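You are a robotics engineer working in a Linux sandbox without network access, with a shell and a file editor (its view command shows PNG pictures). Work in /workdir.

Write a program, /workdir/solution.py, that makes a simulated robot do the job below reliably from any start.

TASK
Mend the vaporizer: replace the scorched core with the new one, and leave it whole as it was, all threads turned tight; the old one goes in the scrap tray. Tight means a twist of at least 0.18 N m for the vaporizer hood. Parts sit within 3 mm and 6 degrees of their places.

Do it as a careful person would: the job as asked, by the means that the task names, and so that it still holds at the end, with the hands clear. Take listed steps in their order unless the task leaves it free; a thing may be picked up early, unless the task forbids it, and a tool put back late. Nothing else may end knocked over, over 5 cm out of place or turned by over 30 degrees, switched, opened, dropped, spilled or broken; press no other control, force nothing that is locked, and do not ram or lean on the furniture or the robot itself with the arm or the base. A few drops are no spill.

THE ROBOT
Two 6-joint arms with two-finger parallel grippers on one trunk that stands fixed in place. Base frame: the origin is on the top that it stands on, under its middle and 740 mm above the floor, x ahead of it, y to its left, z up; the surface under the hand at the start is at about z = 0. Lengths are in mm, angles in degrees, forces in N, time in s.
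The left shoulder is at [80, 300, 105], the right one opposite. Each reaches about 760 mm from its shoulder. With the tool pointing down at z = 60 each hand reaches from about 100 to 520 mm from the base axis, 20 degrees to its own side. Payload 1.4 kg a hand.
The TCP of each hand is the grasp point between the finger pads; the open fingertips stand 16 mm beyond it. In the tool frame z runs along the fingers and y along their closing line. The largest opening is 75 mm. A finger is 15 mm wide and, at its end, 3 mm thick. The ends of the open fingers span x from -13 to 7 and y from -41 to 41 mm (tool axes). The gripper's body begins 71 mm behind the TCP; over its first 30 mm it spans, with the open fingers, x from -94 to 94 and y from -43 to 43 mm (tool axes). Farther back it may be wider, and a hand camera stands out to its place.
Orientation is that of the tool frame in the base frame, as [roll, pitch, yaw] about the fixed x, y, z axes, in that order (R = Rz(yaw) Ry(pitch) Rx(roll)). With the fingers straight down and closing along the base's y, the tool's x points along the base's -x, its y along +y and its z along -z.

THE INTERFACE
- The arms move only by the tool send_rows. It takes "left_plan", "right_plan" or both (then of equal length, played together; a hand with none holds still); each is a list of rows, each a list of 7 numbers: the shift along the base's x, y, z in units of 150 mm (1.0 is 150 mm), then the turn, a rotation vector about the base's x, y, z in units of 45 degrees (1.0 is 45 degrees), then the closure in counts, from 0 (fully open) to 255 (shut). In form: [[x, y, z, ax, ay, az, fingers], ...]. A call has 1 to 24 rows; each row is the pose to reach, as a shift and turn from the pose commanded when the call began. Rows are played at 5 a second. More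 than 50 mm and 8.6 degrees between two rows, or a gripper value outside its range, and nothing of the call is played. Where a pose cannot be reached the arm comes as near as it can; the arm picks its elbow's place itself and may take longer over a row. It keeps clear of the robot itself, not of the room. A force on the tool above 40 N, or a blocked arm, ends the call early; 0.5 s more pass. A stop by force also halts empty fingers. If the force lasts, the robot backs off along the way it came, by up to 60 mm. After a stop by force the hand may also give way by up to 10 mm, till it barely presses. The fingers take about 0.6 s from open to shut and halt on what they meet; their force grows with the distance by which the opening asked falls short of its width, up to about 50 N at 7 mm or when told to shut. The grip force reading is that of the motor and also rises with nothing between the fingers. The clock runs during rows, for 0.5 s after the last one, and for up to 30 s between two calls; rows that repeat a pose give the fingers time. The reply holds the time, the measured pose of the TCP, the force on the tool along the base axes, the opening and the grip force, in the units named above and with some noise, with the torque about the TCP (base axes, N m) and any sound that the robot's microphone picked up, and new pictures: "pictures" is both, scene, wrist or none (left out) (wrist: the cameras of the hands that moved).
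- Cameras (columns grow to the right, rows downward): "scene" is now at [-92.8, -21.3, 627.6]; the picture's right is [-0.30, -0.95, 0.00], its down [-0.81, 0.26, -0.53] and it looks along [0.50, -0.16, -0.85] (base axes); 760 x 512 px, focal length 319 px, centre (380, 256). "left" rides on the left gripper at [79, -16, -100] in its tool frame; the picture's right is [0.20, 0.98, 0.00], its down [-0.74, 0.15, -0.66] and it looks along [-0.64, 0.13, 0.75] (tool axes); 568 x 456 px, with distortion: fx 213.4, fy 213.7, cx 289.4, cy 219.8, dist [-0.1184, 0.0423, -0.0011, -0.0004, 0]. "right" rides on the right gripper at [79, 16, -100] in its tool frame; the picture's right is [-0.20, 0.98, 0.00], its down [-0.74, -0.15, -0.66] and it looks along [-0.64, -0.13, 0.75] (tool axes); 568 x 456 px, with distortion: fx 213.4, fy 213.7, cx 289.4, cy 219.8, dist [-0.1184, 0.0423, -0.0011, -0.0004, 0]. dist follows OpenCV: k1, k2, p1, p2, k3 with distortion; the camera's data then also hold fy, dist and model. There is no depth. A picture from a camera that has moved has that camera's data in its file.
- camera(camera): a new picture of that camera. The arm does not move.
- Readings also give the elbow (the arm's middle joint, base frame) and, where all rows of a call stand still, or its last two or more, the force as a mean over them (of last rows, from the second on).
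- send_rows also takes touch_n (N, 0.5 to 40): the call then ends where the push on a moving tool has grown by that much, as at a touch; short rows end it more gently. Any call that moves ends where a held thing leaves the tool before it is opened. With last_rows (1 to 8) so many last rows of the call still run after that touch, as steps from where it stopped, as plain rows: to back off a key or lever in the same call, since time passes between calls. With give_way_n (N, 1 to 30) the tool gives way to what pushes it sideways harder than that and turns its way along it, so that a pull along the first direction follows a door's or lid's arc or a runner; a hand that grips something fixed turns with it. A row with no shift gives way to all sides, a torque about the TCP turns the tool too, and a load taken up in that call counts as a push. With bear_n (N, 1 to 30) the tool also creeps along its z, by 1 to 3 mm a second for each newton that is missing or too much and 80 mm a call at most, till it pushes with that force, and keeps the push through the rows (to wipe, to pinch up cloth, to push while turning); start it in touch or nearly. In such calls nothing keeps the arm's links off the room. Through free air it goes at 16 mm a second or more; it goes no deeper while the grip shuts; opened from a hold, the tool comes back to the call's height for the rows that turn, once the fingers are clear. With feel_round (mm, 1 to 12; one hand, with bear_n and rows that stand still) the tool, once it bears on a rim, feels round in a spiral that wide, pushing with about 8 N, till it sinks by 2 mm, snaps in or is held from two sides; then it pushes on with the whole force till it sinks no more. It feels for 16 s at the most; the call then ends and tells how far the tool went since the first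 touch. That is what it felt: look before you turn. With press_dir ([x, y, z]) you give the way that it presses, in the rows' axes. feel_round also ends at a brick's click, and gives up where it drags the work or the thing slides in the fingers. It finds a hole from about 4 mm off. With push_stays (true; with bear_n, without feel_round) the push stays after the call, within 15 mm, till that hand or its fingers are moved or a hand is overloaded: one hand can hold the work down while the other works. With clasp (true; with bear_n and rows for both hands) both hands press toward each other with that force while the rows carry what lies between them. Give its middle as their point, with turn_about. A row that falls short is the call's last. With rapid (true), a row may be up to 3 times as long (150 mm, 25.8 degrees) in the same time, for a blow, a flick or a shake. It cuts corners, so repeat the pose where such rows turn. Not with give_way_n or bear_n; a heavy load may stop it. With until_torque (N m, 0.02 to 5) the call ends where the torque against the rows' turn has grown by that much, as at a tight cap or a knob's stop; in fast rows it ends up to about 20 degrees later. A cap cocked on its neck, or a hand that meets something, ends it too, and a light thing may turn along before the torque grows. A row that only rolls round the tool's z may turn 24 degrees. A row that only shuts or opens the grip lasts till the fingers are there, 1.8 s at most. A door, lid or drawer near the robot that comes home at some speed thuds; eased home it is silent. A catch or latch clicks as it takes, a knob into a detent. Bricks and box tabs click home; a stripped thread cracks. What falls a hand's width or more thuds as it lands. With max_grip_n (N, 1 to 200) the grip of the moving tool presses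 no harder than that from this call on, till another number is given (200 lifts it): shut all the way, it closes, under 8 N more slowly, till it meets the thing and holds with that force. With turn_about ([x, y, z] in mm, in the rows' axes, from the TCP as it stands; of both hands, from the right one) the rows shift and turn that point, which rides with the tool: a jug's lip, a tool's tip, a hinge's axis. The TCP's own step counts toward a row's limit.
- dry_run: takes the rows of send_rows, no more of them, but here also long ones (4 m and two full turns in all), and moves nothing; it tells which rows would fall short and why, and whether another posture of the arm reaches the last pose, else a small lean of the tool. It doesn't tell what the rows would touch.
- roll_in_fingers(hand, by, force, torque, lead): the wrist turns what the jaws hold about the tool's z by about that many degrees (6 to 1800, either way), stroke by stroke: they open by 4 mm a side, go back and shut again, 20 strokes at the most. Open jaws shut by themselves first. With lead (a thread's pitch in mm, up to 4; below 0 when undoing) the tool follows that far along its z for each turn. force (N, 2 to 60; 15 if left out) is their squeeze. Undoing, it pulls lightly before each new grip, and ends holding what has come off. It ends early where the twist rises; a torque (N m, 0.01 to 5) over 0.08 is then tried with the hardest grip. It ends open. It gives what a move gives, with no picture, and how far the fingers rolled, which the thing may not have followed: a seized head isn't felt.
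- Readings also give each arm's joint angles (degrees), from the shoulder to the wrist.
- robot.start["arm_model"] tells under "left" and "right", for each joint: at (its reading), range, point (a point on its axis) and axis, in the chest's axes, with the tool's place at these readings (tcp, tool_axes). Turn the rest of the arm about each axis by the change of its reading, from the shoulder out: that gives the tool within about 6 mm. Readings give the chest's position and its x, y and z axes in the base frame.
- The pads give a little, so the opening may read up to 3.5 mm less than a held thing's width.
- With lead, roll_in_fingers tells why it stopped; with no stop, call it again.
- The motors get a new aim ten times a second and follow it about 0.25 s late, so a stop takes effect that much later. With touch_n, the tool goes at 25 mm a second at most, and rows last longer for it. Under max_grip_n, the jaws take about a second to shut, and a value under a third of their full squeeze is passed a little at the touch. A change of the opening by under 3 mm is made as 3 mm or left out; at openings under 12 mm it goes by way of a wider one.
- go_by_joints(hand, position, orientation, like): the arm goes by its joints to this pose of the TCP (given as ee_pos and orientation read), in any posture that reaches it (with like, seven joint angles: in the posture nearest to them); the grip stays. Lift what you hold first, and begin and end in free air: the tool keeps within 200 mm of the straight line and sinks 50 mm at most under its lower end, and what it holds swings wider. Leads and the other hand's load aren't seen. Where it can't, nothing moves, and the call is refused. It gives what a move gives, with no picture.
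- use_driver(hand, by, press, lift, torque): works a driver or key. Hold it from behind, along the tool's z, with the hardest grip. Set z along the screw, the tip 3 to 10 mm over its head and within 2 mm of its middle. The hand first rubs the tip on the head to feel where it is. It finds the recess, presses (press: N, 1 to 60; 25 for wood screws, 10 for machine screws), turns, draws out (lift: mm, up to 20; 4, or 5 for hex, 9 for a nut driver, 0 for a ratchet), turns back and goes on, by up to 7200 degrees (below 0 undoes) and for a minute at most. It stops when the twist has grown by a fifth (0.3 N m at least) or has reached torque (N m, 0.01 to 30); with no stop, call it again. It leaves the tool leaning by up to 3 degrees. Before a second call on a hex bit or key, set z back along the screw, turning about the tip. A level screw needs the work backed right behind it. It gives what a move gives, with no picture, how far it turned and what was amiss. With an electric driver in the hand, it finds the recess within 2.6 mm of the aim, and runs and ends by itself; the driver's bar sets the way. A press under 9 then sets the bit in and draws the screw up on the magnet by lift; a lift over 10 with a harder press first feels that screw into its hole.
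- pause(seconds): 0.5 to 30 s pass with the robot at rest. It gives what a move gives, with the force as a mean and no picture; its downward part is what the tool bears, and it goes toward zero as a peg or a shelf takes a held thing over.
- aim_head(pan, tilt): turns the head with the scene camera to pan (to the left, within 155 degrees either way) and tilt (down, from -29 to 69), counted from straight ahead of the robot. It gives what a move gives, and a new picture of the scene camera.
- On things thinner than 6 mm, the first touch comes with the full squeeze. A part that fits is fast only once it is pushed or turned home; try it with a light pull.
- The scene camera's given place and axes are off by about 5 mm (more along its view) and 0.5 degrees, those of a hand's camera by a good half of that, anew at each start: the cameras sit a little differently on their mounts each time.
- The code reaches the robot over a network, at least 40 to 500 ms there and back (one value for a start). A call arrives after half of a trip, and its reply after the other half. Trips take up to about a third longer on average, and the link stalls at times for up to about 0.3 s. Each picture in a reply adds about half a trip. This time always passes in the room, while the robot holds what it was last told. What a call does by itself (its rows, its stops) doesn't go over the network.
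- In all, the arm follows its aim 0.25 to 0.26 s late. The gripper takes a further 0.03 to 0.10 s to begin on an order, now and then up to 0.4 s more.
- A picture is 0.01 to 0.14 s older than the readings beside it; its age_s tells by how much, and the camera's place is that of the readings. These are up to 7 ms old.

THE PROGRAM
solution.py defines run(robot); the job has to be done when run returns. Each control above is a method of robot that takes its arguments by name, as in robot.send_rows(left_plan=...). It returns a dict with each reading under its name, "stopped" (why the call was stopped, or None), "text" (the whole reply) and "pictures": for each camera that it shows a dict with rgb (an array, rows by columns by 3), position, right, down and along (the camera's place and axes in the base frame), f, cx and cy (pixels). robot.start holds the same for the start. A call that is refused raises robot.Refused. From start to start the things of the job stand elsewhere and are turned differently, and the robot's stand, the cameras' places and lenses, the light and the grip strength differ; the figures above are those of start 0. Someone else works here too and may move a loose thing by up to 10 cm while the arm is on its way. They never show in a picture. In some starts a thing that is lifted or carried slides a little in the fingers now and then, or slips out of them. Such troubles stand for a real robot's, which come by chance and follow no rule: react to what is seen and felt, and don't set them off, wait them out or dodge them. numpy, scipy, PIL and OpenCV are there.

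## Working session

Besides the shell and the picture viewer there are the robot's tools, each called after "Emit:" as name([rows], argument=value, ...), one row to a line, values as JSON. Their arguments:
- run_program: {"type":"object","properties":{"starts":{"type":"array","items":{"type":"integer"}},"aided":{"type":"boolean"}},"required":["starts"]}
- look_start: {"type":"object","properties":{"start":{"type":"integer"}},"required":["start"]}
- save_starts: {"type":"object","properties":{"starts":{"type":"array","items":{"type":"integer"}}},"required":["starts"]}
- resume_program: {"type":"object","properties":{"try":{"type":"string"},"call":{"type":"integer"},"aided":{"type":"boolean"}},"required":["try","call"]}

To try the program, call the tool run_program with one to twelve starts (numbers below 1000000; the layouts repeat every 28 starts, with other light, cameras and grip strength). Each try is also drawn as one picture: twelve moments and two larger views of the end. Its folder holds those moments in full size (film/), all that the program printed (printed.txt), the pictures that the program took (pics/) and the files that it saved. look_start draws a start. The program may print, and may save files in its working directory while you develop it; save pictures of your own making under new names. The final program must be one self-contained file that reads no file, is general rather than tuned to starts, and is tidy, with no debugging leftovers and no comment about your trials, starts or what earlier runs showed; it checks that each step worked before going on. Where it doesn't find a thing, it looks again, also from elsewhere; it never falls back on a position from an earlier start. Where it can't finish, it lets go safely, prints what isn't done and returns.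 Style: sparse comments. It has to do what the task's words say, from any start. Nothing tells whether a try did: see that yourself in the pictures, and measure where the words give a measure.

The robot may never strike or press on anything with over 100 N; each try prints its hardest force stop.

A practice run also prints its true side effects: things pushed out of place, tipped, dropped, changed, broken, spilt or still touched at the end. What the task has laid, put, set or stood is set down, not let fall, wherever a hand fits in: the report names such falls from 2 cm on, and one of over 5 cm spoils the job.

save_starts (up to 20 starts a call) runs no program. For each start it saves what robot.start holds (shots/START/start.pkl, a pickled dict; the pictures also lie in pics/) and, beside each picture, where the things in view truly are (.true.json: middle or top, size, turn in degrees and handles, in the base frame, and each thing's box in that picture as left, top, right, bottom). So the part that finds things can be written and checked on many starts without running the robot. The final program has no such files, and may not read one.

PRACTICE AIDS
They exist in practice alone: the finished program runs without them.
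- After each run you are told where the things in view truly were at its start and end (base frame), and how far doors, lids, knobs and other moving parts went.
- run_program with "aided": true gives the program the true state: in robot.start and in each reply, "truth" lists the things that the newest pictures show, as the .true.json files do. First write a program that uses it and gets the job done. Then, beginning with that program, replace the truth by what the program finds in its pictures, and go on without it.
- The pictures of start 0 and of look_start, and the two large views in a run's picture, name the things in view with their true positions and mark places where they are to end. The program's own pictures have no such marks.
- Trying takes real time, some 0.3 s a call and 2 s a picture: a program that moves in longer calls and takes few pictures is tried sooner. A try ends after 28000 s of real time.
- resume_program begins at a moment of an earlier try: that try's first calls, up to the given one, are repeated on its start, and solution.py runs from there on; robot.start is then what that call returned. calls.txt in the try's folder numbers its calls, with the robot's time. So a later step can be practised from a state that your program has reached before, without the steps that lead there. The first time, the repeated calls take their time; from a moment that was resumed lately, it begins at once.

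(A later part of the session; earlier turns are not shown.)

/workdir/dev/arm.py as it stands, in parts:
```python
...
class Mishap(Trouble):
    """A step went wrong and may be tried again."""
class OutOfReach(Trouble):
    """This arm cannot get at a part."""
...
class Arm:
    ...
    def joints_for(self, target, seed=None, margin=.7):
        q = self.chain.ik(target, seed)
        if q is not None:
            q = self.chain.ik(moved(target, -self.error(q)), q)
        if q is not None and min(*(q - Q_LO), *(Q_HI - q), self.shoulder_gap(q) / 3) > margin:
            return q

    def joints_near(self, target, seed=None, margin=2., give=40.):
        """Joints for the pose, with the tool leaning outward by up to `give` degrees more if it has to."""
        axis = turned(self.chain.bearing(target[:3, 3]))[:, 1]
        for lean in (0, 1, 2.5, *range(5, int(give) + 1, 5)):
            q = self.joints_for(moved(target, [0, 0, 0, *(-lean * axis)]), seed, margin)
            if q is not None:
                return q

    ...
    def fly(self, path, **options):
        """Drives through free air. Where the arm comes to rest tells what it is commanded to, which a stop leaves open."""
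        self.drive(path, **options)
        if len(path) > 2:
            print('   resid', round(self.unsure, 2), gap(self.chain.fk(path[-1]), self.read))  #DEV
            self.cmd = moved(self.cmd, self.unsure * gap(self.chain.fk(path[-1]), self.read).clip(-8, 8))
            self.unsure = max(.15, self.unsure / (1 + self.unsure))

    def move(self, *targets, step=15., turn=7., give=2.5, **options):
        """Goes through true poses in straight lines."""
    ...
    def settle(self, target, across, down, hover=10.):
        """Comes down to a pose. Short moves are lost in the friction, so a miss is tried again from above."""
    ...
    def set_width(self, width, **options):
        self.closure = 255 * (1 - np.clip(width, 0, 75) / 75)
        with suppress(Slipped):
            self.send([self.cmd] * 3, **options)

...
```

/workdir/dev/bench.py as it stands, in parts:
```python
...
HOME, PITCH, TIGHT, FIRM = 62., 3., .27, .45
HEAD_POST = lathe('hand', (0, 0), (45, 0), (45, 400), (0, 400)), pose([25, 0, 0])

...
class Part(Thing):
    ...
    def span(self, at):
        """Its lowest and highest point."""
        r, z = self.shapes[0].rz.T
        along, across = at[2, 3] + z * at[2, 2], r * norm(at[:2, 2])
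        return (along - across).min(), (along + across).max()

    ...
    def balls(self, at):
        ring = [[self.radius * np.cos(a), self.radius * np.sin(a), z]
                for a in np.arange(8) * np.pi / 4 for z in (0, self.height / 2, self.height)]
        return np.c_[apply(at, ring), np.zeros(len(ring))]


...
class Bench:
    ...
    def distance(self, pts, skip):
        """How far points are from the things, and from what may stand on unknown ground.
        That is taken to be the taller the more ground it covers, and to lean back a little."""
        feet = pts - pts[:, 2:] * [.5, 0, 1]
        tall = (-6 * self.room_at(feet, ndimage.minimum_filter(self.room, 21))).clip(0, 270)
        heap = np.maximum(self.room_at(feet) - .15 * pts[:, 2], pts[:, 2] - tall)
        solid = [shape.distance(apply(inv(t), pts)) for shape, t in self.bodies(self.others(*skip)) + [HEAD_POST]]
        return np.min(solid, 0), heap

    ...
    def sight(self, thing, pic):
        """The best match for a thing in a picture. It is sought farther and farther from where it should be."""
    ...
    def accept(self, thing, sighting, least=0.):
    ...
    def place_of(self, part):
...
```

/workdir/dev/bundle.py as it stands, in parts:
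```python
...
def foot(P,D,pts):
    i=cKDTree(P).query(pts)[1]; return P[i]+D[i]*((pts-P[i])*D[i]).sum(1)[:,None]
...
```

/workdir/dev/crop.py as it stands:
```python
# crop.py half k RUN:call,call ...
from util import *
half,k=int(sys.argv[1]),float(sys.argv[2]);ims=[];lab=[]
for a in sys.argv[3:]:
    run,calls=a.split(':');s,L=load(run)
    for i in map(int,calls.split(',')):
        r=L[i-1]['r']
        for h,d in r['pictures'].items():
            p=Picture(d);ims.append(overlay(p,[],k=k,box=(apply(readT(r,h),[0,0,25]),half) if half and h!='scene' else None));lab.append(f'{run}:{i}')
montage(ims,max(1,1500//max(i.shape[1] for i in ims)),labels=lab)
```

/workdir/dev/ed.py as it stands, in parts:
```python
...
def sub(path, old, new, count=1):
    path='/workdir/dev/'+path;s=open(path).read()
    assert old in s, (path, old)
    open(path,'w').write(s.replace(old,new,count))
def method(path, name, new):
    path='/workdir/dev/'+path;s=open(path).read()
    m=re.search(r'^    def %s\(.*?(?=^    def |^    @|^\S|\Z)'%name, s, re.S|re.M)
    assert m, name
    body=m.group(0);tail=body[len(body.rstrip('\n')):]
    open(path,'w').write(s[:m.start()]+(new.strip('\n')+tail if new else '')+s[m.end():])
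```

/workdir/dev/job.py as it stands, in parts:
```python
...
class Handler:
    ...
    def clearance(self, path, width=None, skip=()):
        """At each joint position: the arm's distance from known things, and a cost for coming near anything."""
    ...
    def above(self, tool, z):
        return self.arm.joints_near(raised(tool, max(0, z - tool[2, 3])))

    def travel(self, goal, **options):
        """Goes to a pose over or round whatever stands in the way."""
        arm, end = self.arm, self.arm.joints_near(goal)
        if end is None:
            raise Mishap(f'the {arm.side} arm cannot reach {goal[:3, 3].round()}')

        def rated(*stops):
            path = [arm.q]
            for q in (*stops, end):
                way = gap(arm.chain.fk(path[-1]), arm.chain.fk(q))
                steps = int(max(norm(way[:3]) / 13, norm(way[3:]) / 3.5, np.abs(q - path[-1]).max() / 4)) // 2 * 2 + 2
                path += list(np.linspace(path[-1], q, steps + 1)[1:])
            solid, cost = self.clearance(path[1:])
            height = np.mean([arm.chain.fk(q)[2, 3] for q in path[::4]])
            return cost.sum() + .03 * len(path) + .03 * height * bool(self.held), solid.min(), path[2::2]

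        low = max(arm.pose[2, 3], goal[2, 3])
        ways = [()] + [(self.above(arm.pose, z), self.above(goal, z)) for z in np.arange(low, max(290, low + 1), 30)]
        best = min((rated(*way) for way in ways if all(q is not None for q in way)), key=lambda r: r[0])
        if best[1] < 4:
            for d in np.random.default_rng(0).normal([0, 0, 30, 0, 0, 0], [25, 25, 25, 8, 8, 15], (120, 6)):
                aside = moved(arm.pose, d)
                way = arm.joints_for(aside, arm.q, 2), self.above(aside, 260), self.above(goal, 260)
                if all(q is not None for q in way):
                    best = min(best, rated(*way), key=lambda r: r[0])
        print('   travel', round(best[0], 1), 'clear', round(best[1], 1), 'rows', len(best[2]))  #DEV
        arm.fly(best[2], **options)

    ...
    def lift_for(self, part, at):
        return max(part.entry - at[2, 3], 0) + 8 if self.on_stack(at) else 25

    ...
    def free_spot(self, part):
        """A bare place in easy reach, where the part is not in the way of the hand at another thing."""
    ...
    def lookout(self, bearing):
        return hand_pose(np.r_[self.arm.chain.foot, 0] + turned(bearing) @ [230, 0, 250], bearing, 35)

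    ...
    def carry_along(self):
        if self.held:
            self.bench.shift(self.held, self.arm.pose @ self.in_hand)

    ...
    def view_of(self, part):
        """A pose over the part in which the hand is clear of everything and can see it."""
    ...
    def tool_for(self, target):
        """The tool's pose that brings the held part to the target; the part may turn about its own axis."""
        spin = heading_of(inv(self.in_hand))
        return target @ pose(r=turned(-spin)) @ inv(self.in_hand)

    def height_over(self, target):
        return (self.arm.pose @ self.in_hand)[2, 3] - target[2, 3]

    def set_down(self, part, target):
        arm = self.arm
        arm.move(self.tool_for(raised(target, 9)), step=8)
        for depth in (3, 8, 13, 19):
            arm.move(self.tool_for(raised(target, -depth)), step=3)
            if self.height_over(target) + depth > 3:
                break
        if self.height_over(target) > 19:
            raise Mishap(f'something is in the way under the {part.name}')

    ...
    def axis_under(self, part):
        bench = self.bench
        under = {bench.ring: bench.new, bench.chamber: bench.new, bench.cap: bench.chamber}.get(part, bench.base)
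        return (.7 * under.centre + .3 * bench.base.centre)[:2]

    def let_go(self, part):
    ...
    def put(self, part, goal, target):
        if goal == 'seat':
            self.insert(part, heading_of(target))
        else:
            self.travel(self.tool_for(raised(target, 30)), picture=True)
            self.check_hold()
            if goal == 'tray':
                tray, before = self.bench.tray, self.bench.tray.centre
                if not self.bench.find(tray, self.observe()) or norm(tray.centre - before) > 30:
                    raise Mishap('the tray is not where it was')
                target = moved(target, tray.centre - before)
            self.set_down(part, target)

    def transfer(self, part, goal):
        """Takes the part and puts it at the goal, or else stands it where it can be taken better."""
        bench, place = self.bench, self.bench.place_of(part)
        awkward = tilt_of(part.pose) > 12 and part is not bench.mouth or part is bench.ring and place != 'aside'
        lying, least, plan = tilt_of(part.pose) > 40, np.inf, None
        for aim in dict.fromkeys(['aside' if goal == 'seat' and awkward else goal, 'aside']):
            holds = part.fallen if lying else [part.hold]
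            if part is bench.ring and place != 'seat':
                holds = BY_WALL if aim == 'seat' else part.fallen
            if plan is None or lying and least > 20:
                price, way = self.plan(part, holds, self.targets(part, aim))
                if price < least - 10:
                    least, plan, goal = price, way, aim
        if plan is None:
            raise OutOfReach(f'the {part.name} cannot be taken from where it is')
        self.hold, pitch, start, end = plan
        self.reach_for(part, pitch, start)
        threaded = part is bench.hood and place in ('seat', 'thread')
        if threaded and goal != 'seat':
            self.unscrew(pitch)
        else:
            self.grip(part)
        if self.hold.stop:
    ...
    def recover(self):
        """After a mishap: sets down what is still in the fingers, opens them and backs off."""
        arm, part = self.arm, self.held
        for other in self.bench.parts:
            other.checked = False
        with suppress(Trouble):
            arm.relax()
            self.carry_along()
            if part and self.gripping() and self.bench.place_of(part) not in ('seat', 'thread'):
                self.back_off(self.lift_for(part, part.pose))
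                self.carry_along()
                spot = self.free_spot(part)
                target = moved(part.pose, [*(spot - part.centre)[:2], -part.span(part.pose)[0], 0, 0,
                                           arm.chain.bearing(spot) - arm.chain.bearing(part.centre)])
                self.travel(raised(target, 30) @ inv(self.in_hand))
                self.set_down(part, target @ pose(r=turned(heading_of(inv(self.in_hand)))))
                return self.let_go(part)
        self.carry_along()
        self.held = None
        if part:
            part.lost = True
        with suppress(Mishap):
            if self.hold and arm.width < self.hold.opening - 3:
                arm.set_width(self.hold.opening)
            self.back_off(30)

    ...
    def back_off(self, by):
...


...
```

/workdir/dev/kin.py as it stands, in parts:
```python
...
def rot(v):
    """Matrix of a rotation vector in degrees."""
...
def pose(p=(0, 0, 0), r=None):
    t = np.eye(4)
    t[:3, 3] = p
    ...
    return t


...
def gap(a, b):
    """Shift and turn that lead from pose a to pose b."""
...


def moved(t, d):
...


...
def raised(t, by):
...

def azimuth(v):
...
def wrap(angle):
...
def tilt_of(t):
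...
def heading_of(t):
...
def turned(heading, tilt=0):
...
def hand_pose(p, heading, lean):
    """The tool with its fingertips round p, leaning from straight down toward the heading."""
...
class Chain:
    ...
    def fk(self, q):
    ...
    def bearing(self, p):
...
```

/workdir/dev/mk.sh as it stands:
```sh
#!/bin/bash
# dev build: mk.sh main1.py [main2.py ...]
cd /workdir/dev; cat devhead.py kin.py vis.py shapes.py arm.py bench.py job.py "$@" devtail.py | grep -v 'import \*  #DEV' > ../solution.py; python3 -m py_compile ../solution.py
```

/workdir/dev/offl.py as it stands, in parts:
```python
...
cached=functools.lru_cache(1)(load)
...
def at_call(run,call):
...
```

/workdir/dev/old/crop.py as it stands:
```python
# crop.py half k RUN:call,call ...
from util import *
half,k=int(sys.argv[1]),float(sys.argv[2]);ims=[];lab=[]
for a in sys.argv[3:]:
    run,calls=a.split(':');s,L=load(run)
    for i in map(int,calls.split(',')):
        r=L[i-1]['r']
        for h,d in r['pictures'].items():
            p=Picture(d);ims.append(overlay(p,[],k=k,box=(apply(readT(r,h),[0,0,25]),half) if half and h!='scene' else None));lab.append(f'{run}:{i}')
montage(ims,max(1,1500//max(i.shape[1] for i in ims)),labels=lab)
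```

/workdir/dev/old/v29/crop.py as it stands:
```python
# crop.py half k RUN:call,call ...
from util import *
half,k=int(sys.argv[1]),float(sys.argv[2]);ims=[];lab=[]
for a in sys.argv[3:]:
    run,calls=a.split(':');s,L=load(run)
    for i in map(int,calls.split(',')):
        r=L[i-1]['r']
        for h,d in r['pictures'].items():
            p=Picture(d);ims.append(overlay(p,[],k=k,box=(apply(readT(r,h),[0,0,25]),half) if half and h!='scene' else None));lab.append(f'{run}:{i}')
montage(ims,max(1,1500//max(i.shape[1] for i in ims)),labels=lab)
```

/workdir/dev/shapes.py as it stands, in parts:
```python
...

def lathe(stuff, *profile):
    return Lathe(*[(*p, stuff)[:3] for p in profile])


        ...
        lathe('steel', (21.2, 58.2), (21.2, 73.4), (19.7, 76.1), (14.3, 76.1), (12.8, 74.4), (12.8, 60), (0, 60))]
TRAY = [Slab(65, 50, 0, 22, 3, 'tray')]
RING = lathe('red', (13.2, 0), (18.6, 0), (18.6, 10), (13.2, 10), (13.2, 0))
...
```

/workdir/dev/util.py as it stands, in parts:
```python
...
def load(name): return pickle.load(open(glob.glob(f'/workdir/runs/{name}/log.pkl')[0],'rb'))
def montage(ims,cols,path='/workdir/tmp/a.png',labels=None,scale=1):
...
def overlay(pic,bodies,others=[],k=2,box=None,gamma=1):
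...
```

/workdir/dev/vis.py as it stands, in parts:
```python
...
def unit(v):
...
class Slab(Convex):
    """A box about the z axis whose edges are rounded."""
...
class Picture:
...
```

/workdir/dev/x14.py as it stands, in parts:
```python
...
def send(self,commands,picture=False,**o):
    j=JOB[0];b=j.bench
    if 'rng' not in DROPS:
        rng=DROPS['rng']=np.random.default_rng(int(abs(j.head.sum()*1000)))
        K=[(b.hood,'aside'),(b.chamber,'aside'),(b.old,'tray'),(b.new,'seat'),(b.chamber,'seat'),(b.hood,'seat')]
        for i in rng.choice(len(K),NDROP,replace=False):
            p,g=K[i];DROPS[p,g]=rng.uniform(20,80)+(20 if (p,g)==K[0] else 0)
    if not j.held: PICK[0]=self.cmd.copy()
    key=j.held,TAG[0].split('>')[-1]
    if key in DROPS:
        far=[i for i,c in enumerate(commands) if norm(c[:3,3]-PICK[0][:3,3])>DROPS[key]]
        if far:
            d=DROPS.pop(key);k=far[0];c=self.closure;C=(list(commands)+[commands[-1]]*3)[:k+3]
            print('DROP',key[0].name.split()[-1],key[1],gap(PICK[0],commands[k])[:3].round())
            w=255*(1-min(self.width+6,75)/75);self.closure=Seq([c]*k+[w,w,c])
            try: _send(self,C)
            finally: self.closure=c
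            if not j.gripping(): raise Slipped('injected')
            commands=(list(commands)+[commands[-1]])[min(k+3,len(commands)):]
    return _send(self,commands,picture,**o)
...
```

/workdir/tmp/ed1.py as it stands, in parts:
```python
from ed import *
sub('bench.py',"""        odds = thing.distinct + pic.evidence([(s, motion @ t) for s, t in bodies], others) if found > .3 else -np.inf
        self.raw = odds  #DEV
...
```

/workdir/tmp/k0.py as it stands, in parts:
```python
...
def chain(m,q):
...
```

```bash
cd /workdir; ls runs/033_start154/film | head -20; ./py dev/crop.py 0 .9 033_start154:119,123 033_start157:160; cat > tmp/q.py <<'E'
from util import *
for r in sorted(glob.glob('/workdir/shots/*/start.pkl'))[:12]:
    s=pickle.load(open(r,'rb'));print(r[15:18],s['pictures']['scene']['position'],s['head pan, tilt'])
E
./py tmp/q.py
```

```text
00_0s.png
01_34s.png
02_66s.png
03_95s.png
04_124s.png
05_164s.png
06_220s.png
07_284s.png
08_341s.png
09_444s.png
10_630s.png
11_763s.png
0/s [-92.8 -21.3 627.6] [-17.6, 58.2]
1/s [-92.5 -42.  638.8] [-31.9, 49.7]
10/ [-96.    9.3 622. ] [8.3, 63.0]
11/ [-107.5  -34.4  620.3] [-33.2, 64.5]
12/ [-89.   -3.9 628.2] [-3.1, 57.8]
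13/ [-84.5 -30.6 640.6] [-22.1, 48.1]
14/ [-105.1  -57.5  638.7] [-46.3, 49.8]
15/ [-99.5 -25.7 622.9] [-23.1, 62.2]
16/ [-107.9   24.1  615.9] [24.8, 68.6]
17/ [-87.3 -17.6 632.6] [-13.6, 54.3]
18/ [-86.1  16.8 633.8] [12.8, 53.4]
19/ [-80.9 -23.2 643.2] [-16.4, 46.6]
```

View /workdir/runs/033_start154/film.png

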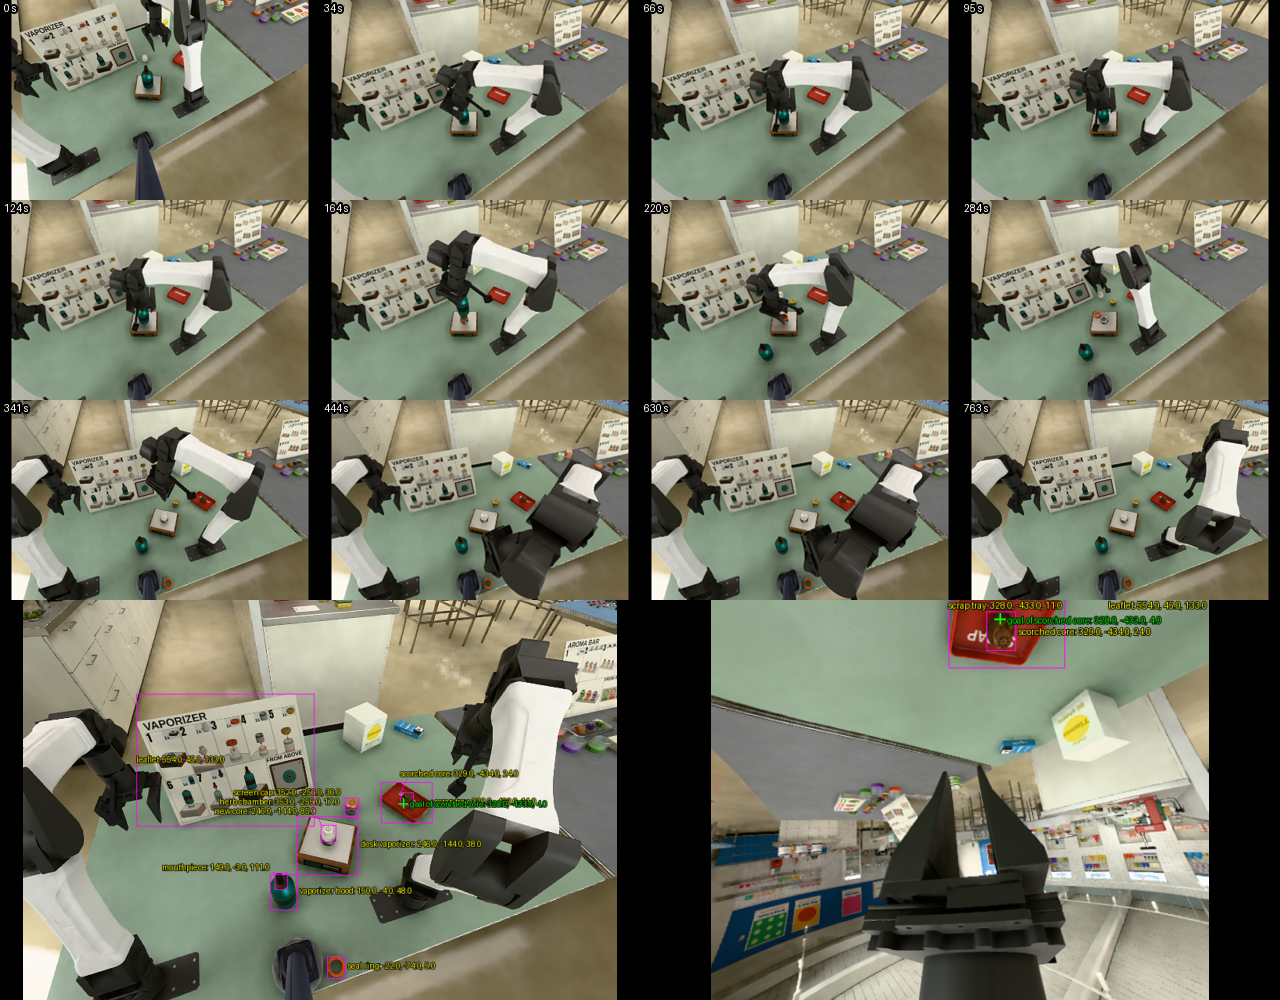

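```bash
cd /workdir; grep -l "meet the robot's body" runs/*/out.txt | tr '\n' ' '; cat > tmp/q.py <<'E'
from offl import *
run='033_start154';s,L=cached(run)
a=np.array([0,0,0.]);d=unit(np.array([-130,0,600.]))
for c,l in enumerate(L,1):
    if "robot's body" in l['r']['text'] or c in(120,123,125,131):
        j,l,pic=at_call(run,c);B=j.arm.balls(j.arm.q,j.arm.width);v=B[:,:3]-a;D=norm(v-np.outer(v@d,d),axis=1)-B[:,3];k=D.argmin()
        print(c,"body" in l['r']['text'],k,B[k].round(),D[k].round())
ims=[]
post=[(lathe('hand',(0,0),(20,0),(20,600),(0,600)),pose([0,0,0],turned(0,-12)))]
post=[(lathe('black',(0,0),(20,0),(20,600),(0,600)),pose([0,0,0],turned(0,-12)))]
ims.append(overlay(Picture(s['pictures']['scene']),post,k=1))
for c in (120,131):
    j,l,pic=at_call(run,c);ims.append(overlay(pic,post,k=1))
montage(ims,3)
E
./py tmp/q.py
```

```text
runs/026_start110/out.txt runs/027_start115/out.txt runs/027_start116/out.txt runs/027_start118/out.txt runs/027_start122/out.txt runs/031_start147/out.txt runs/033_start154/out.txt 120 False 0 [-32. -65. 193.   4.] 62.0
123 False 52 [-66. -90. 369.  45.] 46.0
125 False 52 [-61. -84. 378.  45.] 42.0
127 True 52 [-63. -81. 360.  45.] 38.0
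129 True 52 [-63. -81. 360.  45.] 37.0
131 False 52 [-72. -95. 371.  45.] 50.0
137 True 34 [-70. -48. 333.  20.] 28.0
147 True 34 [-69. -48. 329.  20.] 28.0
157 True 34 [-69. -50. 321.  20.] 30.0
159 True 34 [-68. -49. 319.  20.] 29.0
167 True 34 [-69. -47. 336.  20.] 27.0
169 True 34 [-69. -47. 334.  20.] 27.0
177 True 34 [-70. -48. 332.  20.] 28.0
179 True 34 [-70. -47. 336.  20.] 27.0
```

View /workdir/tmp/a.png

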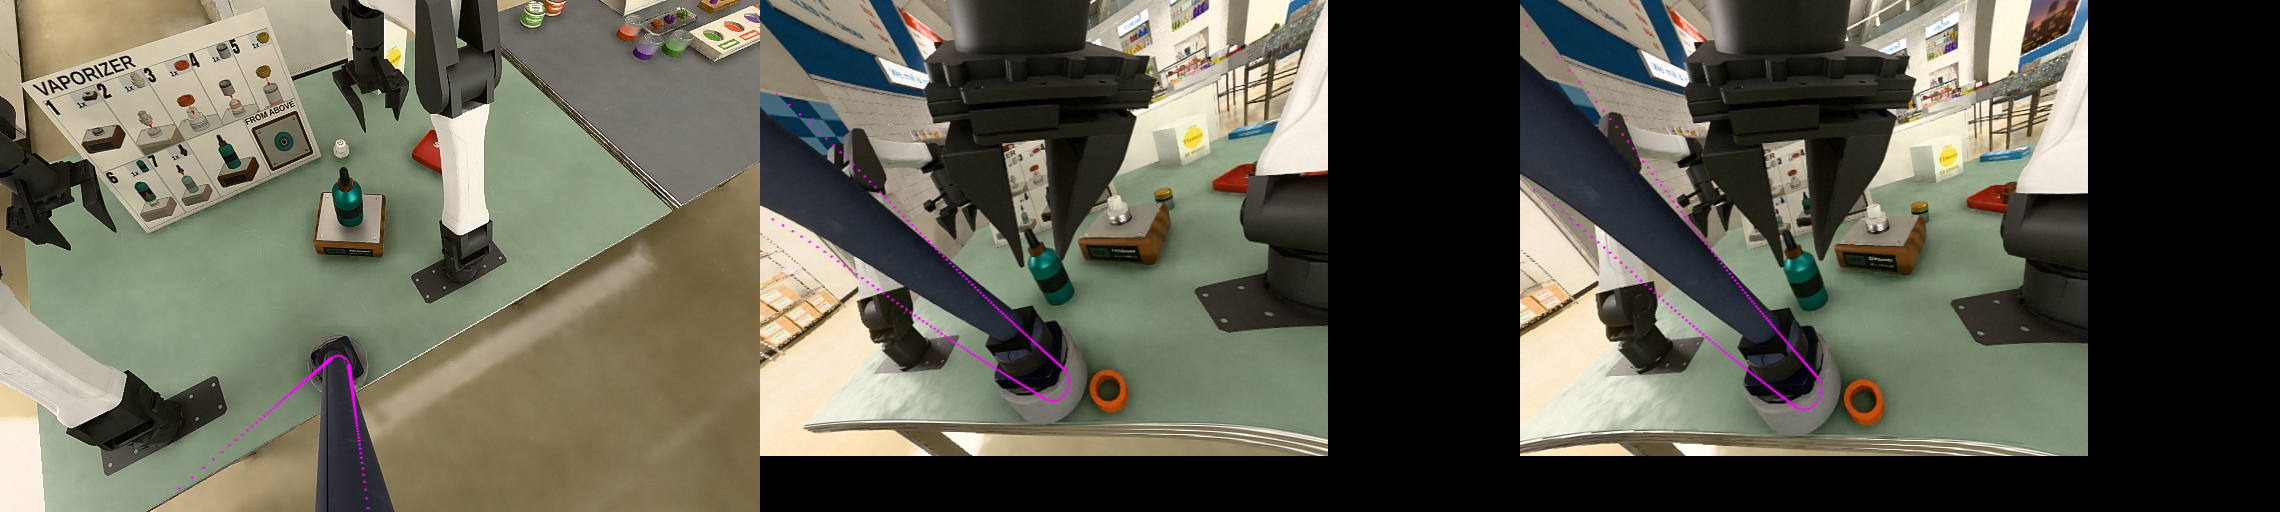

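```bash
cd /workdir; grep -H -A1 "travel" runs/0{29,30,31,33}_*/out.txt | grep -v '^--' | awk '/travel/{c=$5;t=$3;next} c<1{print substr($1,6,12),$1~/-[0-9]+$/?substr($1,26):"",$2,$3,$4,$5,$6,"cost",t,"clear",c}' | cut -c1-110 | head -50
```

```text
031_start145 -292 mouthpiece>aside [236.4 -99.8 181.3] lag cost 20.1 clear -0.7
031_start152 -374 mouthpiece>seat [ 228.8 -433.2 140.6] cost 245.7 clear -11.2
031_start170 -44 hood>aside [368.9 365. 103.8] lag cost 128.7 clear -5.6
033_start154 -146 ring>seat [-25.5 -80.6 260. ] cost 36.1 clear 0.0
033_start154 -156 ring>seat [-25.7 -80.4 260.4] lag cost 26.1 clear 0.0
033_start154 -166 ring>seat [-25.4 -83.4 284.4] lag cost 93.5 clear 0.0
033_start154 -170 ring>seat [-25.6 -69.2 218.5] lag cost 38.8 clear 0.0
033_start154 -176 ring>seat [-27. -79.9 261.5] lag cost 104.4 clear 0.0
033_start154 -180 ring>seat [-21.4 -67.2 216.8] lag cost 39.3 clear 0.0
033_start157 -1 [ 327.8 -155.2 248. ] cost 102.1 clear -0.2
033_start163 -125 core>seat [164.2 -78.5 235.4] lag cost 7472.3 clear -37.6
033_start163 -126 core>seat [202.8 -66.1 235.9] lag cost 1363.3 clear -32.8
```

```bash
cd /workdir; cat tmp/p1.py; ./py dev/crop.py 0 1 033_start163:121,128 033_start157:160,165,166
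```

```text
from offl import *
import time
for a in sys.argv[1:]:
    run,call,name,goal=a.split(':');j,l,pic=at_call(run,int(call));b=j.bench;th=getattr(b,name)
    b.find(th,pic);t0=time.time();print(a,th.centre,tilt_of(th.pose),wrap(azimuth(th.pose[:3,2])-j.arm.chain.bearing(th.centre)),b.place_of(th))
    j.plan(th,DEEP if name=='ring' and b.place_of(th)!='seat' else th.fallen if tilt_of(th.pose)>40 else [th.hold],j.targets(th,goal));print('view',j.view_of(th)[:3,3],heading_of(j.view_of(th)),time.time()-t0)
```

View /workdir/tmp/a.png

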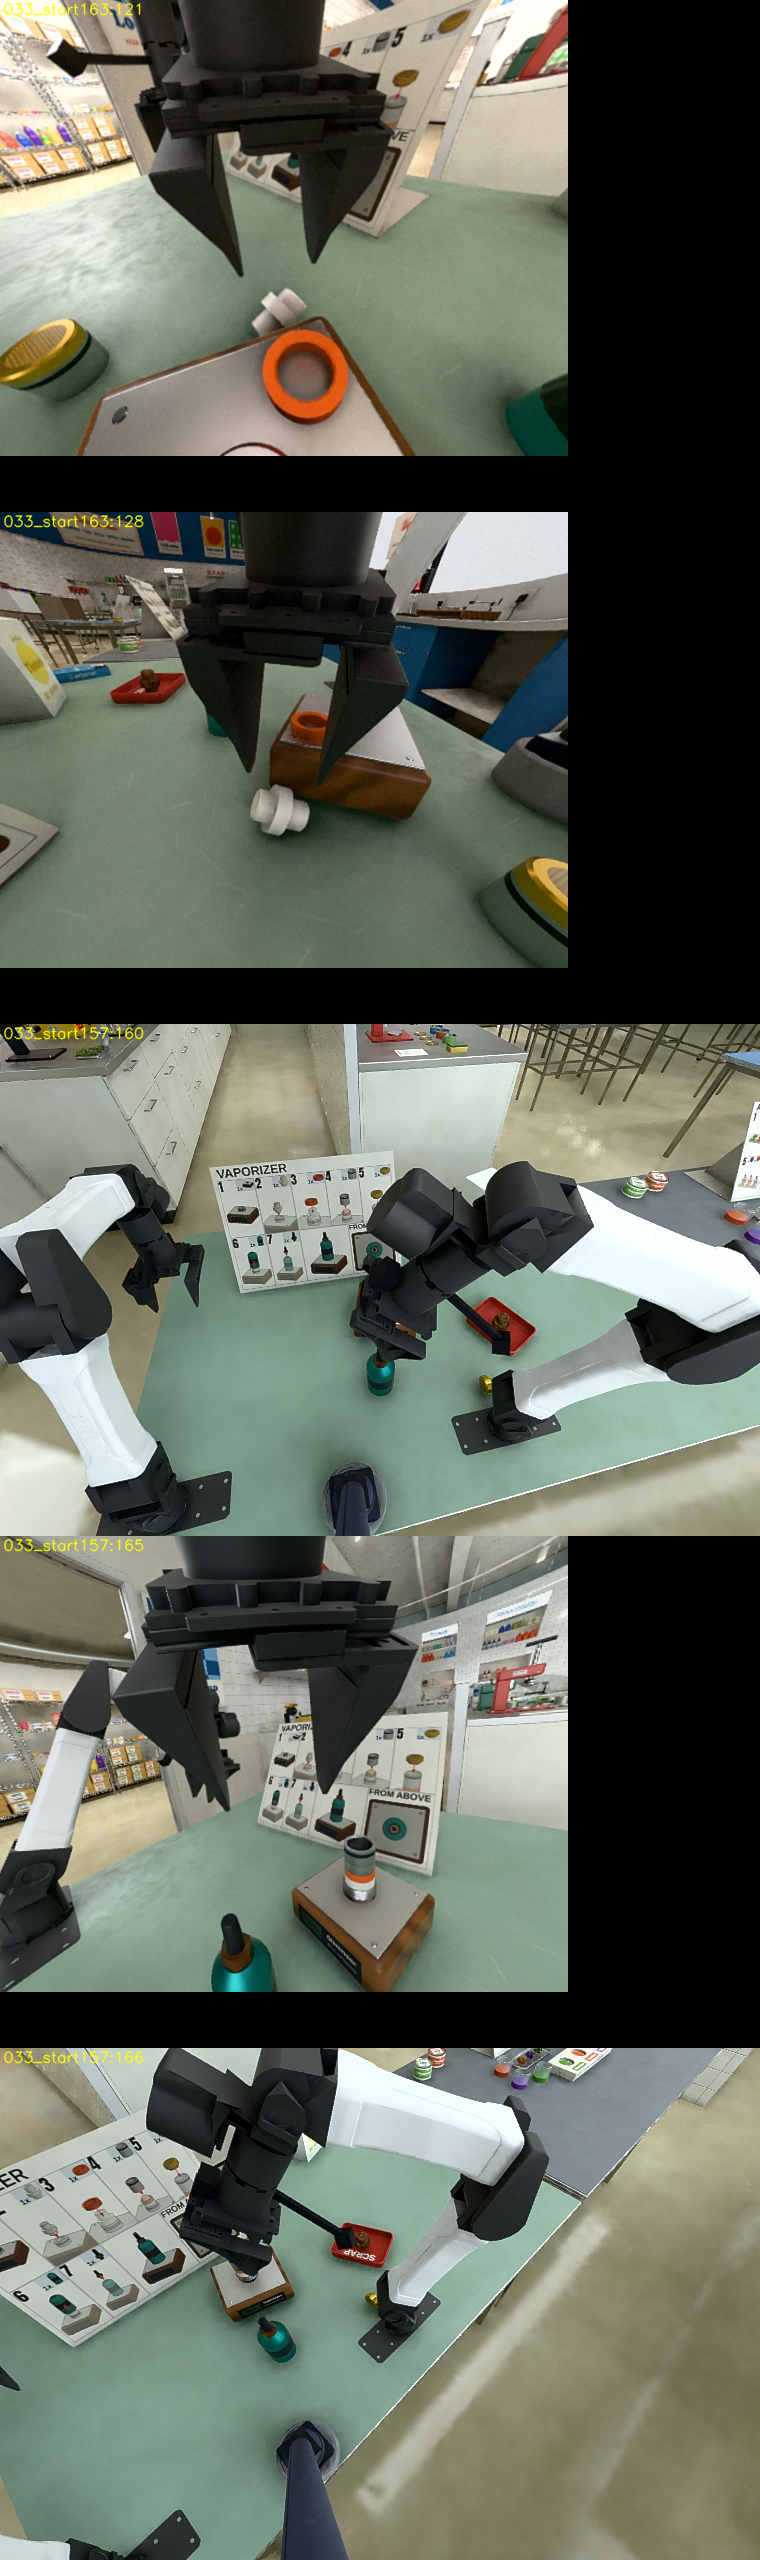

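```bash
cd /workdir; cat > tmp/t1.py <<'E'
from offl import *
for run,call,goal in (('033_start154',114,'seat'),('033_start198',113,'tray')):
    j,l,pic=at_call(run,call);b=j.bench;p=j.held;j.carry_along();arm=j.arm
    g=j.tool_for(pose([*j.axis_under(p),p.entry+9],turned(40))) if goal=='seat' else j.tool_for(pose([353.8,-137.3,34],turned(-56)))
    end=arm.joints_near(g);low=max(arm.pose[2,3],g[2,3]);print(arm.pose[:3,3],g[:3,3])
    for z in [None,*np.arange(low,230,15)]:
        stops=() if z is None else (j.above(arm.pose,z),j.above(g,z));path=[arm.q]
        for q in (*stops,end):
            way=gap(arm.chain.fk(path[-1]),arm.chain.fk(q));steps=int(max(norm(way[:3])/13,norm(way[3:])/3.5,np.abs(q-path[-1]).max()/4))//2*2+2
            path+=list(np.linspace(path[-1],q,steps+1)[1:])
        s,c=j.clearance(path[1:]);print(z and round(z),c.sum().round(1),np.mean([arm.chain.fk(q)[2,3] for q in path[::4]]).round(),*s.round().astype(int))
E
./py tmp/t1.py | grep -v MOVED
```

```text
[ 304.06 -141.64  106.95] [ 256.12 -156.68  135.89]
None 59.1 116.0 7 -1 -6 -1 3 7
136 23.1 125.0 16 16 16 17 9 9 8 7 7 7
151 8.8 135.0 16 16 20 27 24 24 23 22 15 7
166 8.3 142.0 16 17 19 25 32 41 39 39 38 37 30 22 15 7
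181 6.4 150.0 17 18 24 33 43 54 53 53 53 52 41 30 19 7
196 6.7 160.0 17 19 23 30 39 48 58 67 65 65 66 66 56 47 37 27 17 7
211 5.8 169.0 18 20 27 37 48 59 70 82 81 81 80 80 68 55 43 31 19 7
226 6.1 174.0 18 21 26 34 43 54 64 75 85 96 95 95 94 93 82 72 61 50 39 28 18 7
[396.78 185.   126.87] [ 351.39 -133.8    77.32]
None 19.9 114.0 8 8 9 11 15 15 14 19 29 36 45 56 66 76 76 66 56 47 39 34 31 27 24 20 16 12
127 19.3 131.0 7 7 10 13 15 20 26 28 29 34 42 53 63 72 82 93 96 93 86 81 77 74 69 59 48 38 27 17 16 16 18 12
142 9.2 143.0 15 22 25 27 29 32 38 41 42 45 51 60 69 80 89 99 101 102 98 93 90 84 74 63 53 42 31 21 18 17 16 17 18 12
157 8.7 150.0 15 22 30 37 39 40 41 43 47 51 51 53 58 65 73 83 93 103 103 103 103 103 93 83 73 63 53 43 33 23 22 21 21 19 18 17 18 12
172 7.1 163.0 19 30 41 52 54 55 57 58 62 67 67 69 73 79 86 95 103 103 103 103 103 103 95 86 77 68 59 50 40 30 27 25 21 19 17 17 18 12
187 8.6 174.0 17 27 38 47 57 67 70 72 74 76 79 85 86 88 92 97 103 103 103 103 103 103 103 103 96 87 78 69 60 52 43 35 31 27 23 20 18 17 16 17 18 12
202 7.0 182.0 20 33 45 58 70 82 83 84 85 85 88 91 93 94 97 101 103 103 103 103 103 103 103 102 92 83 73 64 55 46 37 28 31 30 26 24 23 20 18 17 18 12
217 7.8 192.0 19 30 42 53 64 76 87 97 99 100 101 102 103 103 103 103 103 103 103 103 103 103 103 103 103 103 95 86 76 67 57 48 39 31 31 33 35 31 27 23 20 18 17 17 18 12
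```

```bash
cd /workdir/dev; mkdir -p old/v33; cp kin.py vis.py shapes.py arm.py bench.py job.py old/v33/; cat ed.py; python3 - <<'E'
from ed import *
sub('bench.py',"HEAD_POST = lathe('hand', (0, 0), (45, 0), (45, 400), (0, 400)), pose([25, 0, 0])",
"""HEAD_POST = [(lathe('hand', (0, 0), (r, 0), (r, top), (0, top)), pose(r=turned(0, lean))) for r, top, lean in ((46, 90, 0), (38, 600, -13))]""")
s=open('bench.py').read().replace("+ [HEAD_POST]","+ HEAD_POST");open('bench.py','w').write(s)
sub('shapes.py',"""def lathe(stuff""","""class Tray(Slab):
    def distance(self, p):
        return np.maximum(super().distance(p), np.c_[self.half[:2] - np.abs(p[:, :2]), 4 * p[:, 2] - 30].min(1))


def lathe(stuff""")
sub('shapes.py',"TRAY = [Slab(","TRAY = [Tray(")
sub('job.py',"+ .03 * height * bool(self.held)","+ .13 * height * bool(self.held)")
sub('job.py',"""        ways = [()] + [(self.above(arm.pose, z), self.above(goal, z)) for z in np.arange(low, max(290, low + 1), 30)]""",
"""        ways = [()] + [(self.above(arm.pose, z), self.above(goal, z)) for z in (low, low + 16, *np.arange(low + 32, 290, 28))]""")
sub('job.py',"""        arm.fly(best[2], **options)""","""        if best[1] < min(0, *self.clearance([arm.q])[0]) - 8:
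            raise Mishap(f'the {arm.side} arm has no free way')
        arm.fly(best[2], **options)""")
sub('job.py',"""    def height_over(self, target):
        return (self.arm.pose @ self.in_hand)[2, 3] - target[2, 3]

""","")
method('job.py','set_down','''    def set_down(self, tool):
        """Lowers the hand to the pose and on, till what it holds is borne from below."""
        arm = self.arm
        arm.move(raised(tool, 9), step=8, give=10)
        for depth in (3, 8, 13, 19):
            arm.move(raised(tool, -depth), step=3, give=10)
            if arm.pose[2, 3] > tool[2, 3] - depth + 3:
                break
        if arm.pose[2, 3] > tool[2, 3] + 19:
            raise Mishap(f'something is in the way under the {self.held.name}')

    def lay_aside(self, part):
        """Puts the held part on a free spot just as it hangs in the fingers."""
        arm = self.arm
        self.back_off(self.lift_for(part, part.pose))
        self.carry_along()
        spot, part.carrier = self.free_spot(part), None
        turn = arm.chain.bearing(spot) - arm.chain.bearing(part.centre)
        tool = moved(part.pose, [*(spot - part.centre)[:2], -part.span(part.pose)[0], 0, 0, turn]) @ inv(self.in_hand)
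        self.travel(raised(tool, 30))
        self.set_down(tool)
        self.let_go(part)

    def fish_out(self, part):
        """Pinches a part that is hemmed in, in whichever way the hand fits, and lays it aside."""
        arm, middle, best = self.arm, np.maximum(part.centre, [-np.inf, -np.inf, 12]), (np.inf, None, None)
        for turn, lean in product(range(-105, 106, 15), range(-30, 61, 15)):
            tool = hand_pose(middle, arm.chain.bearing(middle) + turn, lean)
            width = 2 * np.abs(part.span(pose(r=rot([90, 0, 0])) @ inv(tool) @ part.pose)).max()
            path = [arm.joints_for(raised(tool, z), margin=3) for z in (0, 25)]
            if width < 66 and all(q is not None for q in path):
                solid, cost = self.clearance(path, width + 10, [part])
                if solid.min() > 1.5:
                    best = min(best, (cost.sum() + width / 5 + abs(lean - 10) / 15, tool, width), key=lambda b: b[0])
        print('FISH', part.name, round(best[0], 1), best[2], best[1] is not None and (heading_of(best[1]), tilt_of(best[1])))  #DEV
        _, tool, width = best
        if tool is None:
            raise OutOfReach(f'the {part.name} cannot be taken from where it is')
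        arm.set_width(width + 10)
        self.travel(raised(tool, 25))
        arm.settle(tool, 2.5, 2.5)
        arm.set_width(0, max_grip_n=15)
        self.hold = part.hold._replace(width=arm.width, stop=0)
        if arm.width < 5:
            raise Mishap(f'the fingers missed the {part.name}')
        self.held, self.in_hand = part, inv(arm.pose) @ part.pose
        self.lay_aside(part)
''')
sub('job.py',"            self.set_down(part, target)\n","            self.set_down(self.tool_for(target))\n")
sub('job.py',"""        if plan is None:
            raise OutOfReach(f'the {part.name} cannot be taken from where it is')""","""        if plan is None:
            return self.fish_out(part)""")
sub('job.py',"""                self.back_off(self.lift_for(part, part.pose))
                self.carry_along()
                spot = self.free_spot(part)
                target = moved(part.pose, [*(spot - part.centre)[:2], -part.span(part.pose)[0], 0, 0,
                                           arm.chain.bearing(spot) - arm.chain.bearing(part.centre)])
                self.travel(raised(target, 30) @ inv(self.in_hand))
                self.set_down(part, target @ pose(r=turned(heading_of(inv(self.in_hand)))))
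                return self.let_go(part)
""","""                return self.lay_aside(part)
""")
E
cat > ../tmp/p2.py <<'E'
from offl import *
import time
class Stop(Exception): pass
def stop(*a,**k): raise Stop
for a in sys.argv[1:]:
    run,call,name,goal,*other=a.split(':');j,l,pic=at_call(run,int(call));b=j.bench;th=getattr(b,name)
    if pic is not None: b.accept(th,b.sight(th,pic),-5)
    t0=time.time();print(a,th.centre,tilt_of(th.pose).round(),wrap(azimuth(th.pose[:3,2])-j.arm.chain.bearing(th.centre)).round(),b.place_of(th))
    if other:
        j.arm.q=j.arm.joints_near(j.lookout(40*np.sign(j.arm.chain.foot[1])));j.arm=j.idle
    for x in j.arms: x.send=stop
    try: print('view',j.view_of(th)[:3,3]);j.transfer(th,goal)
    except Stop: pass
    except Trouble as e: print(repr(e))
    print(round(time.time()-t0,1),'s')
E
cd ..; ./py tmp/p2.py 033_start163:121:new:seat 033_start198:121:old:tray 033_start198:136:old:tray 033_start154:123:ring:seat 033_start154:123:ring:aside:o 033_start157:160:cap:seat 033_start157:160:cap:aside:o | grep -v MOVED
```

```text
import re
def sub(path, old, new, count=1):
    path='/workdir/dev/'+path;s=open(path).read()
    assert old in s, (path, old)
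    open(path,'w').write(s.replace(old,new,count))
def method(path, name, new):
    path='/workdir/dev/'+path;s=open(path).read()
    m=re.search(r'^    def %s\(.*?(?=^    def |^    @|^\S|\Z)'%name, s, re.S|re.M)
    assert m, name
    body=m.group(0);tail=body[len(body.rstrip('\n')):]
    open(path,'w').write(s[:m.start()]+(new.strip('\n')+tail if new else '')+s[m.end():])
033_start163:121:new:seat [279.06 -36.69  19.13] 111.0 118.0 astray
view [275.96 -37.83  89.88]
   plan new core inf None
FISH new core 11.3 45.94303784395693 (np.float64(50.24212916702302), np.float64(180.0))
1.5 s
033_start198:121:old:tray [368.97  59.44  19.62] 111.0 -71.0 astray
view [366.37  61.46  70.36]
   plan scorched core 13.1 (20, np.int64(128), np.float64(-109.0), np.float64(-56.0), np.float64(90.0), array([ 342.36, -120.26,   22.5 ]))
2.5 s
033_start198:136:old:tray [204.53  -0.45  21.18] 110.0 -147.0 astray
view [203.1    2.52  71.91]
   plan scorched core 4.3 (20, np.int64(-72), np.float64(-31.0), np.float64(-56.0), np.float64(90.0), array([ 365.23, -154.29,   22.5 ]))
4.2 s
033_start154:123:ring:seat [-18.16 -68.15   6.98] 0.0 71.0 aside
view [-13.08 -66.44 177.29]
   plan seal ring 20.2 (12.5, 44, np.float64(149.0), np.float64(40.0), np.float64(0.0), array([ 247.48, -145.36,  108.  ]))
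   travel 14.6 clear 14.5 rows 28
2.6 s
033_start154:123:ring:aside:o [-18.16 -68.15   6.98] 0.0 71.0 aside
view [-17.48 -64.93 158.43]
   plan seal ring inf None
FISH seal ring inf None False
OutOfReach('the seal ring cannot be taken from where it is')
3.7 s
033_start157:160:cap:seat [ 146.56 -286.87   18.43] 91.0 86.0 aside
view [ 143.99 -288.93  127.41]
   plan screen cap inf None
FISH screen cap inf None False
OutOfReach('the screen cap cannot be taken from where it is')
1.2 s
033_start157:160:cap:aside:o [ 146.56 -286.87   18.43] 91.0 86.0 aside
view [ 153.45 -285.86  124.77]
   plan screen cap inf None
FISH screen cap inf None False
OutOfReach('the screen cap cannot be taken from where it is')
3.2 s
```

```bash
cd /workdir/dev; python3 - <<'E'
from ed import *
sub('job.py',"if plan is None or lying and least > 20:","if plan is None or least > (20 if lying else 15 if part is bench.ring else 40):")
sub('x14.py',"(b.hood,'seat')]","(b.hood,'seat'),(b.ring,'seat')]")
sub('x14.py',"rng.uniform(20,80)+(20 if (p,g)==K[0] else 0)","rng.uniform(25,55) if p is b.ring else rng.uniform(25,170)")
E
./mk.sh x14.py; cd ..; ./py tmp/p2.py 033_start154:123:ring:seat
```

```text
033_start154:123:ring:seat [-18.16 -68.15   6.98] 0.0 71.0 aside
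view [-13.08 -66.44 177.29]
   plan seal ring 20.2 (12.5, 44, np.float64(149.0), np.float64(40.0), np.float64(0.0), array([ 247.48, -145.36,  108.  ]))
   plan seal ring 19.6 (1, 44, np.float64(109.0), np.float64(108.0), np.float64(0.0), array([ 256.45, -194.12,   65.2 ]))
   travel 14.6 clear 14.5 rows 28
5.0 s
```

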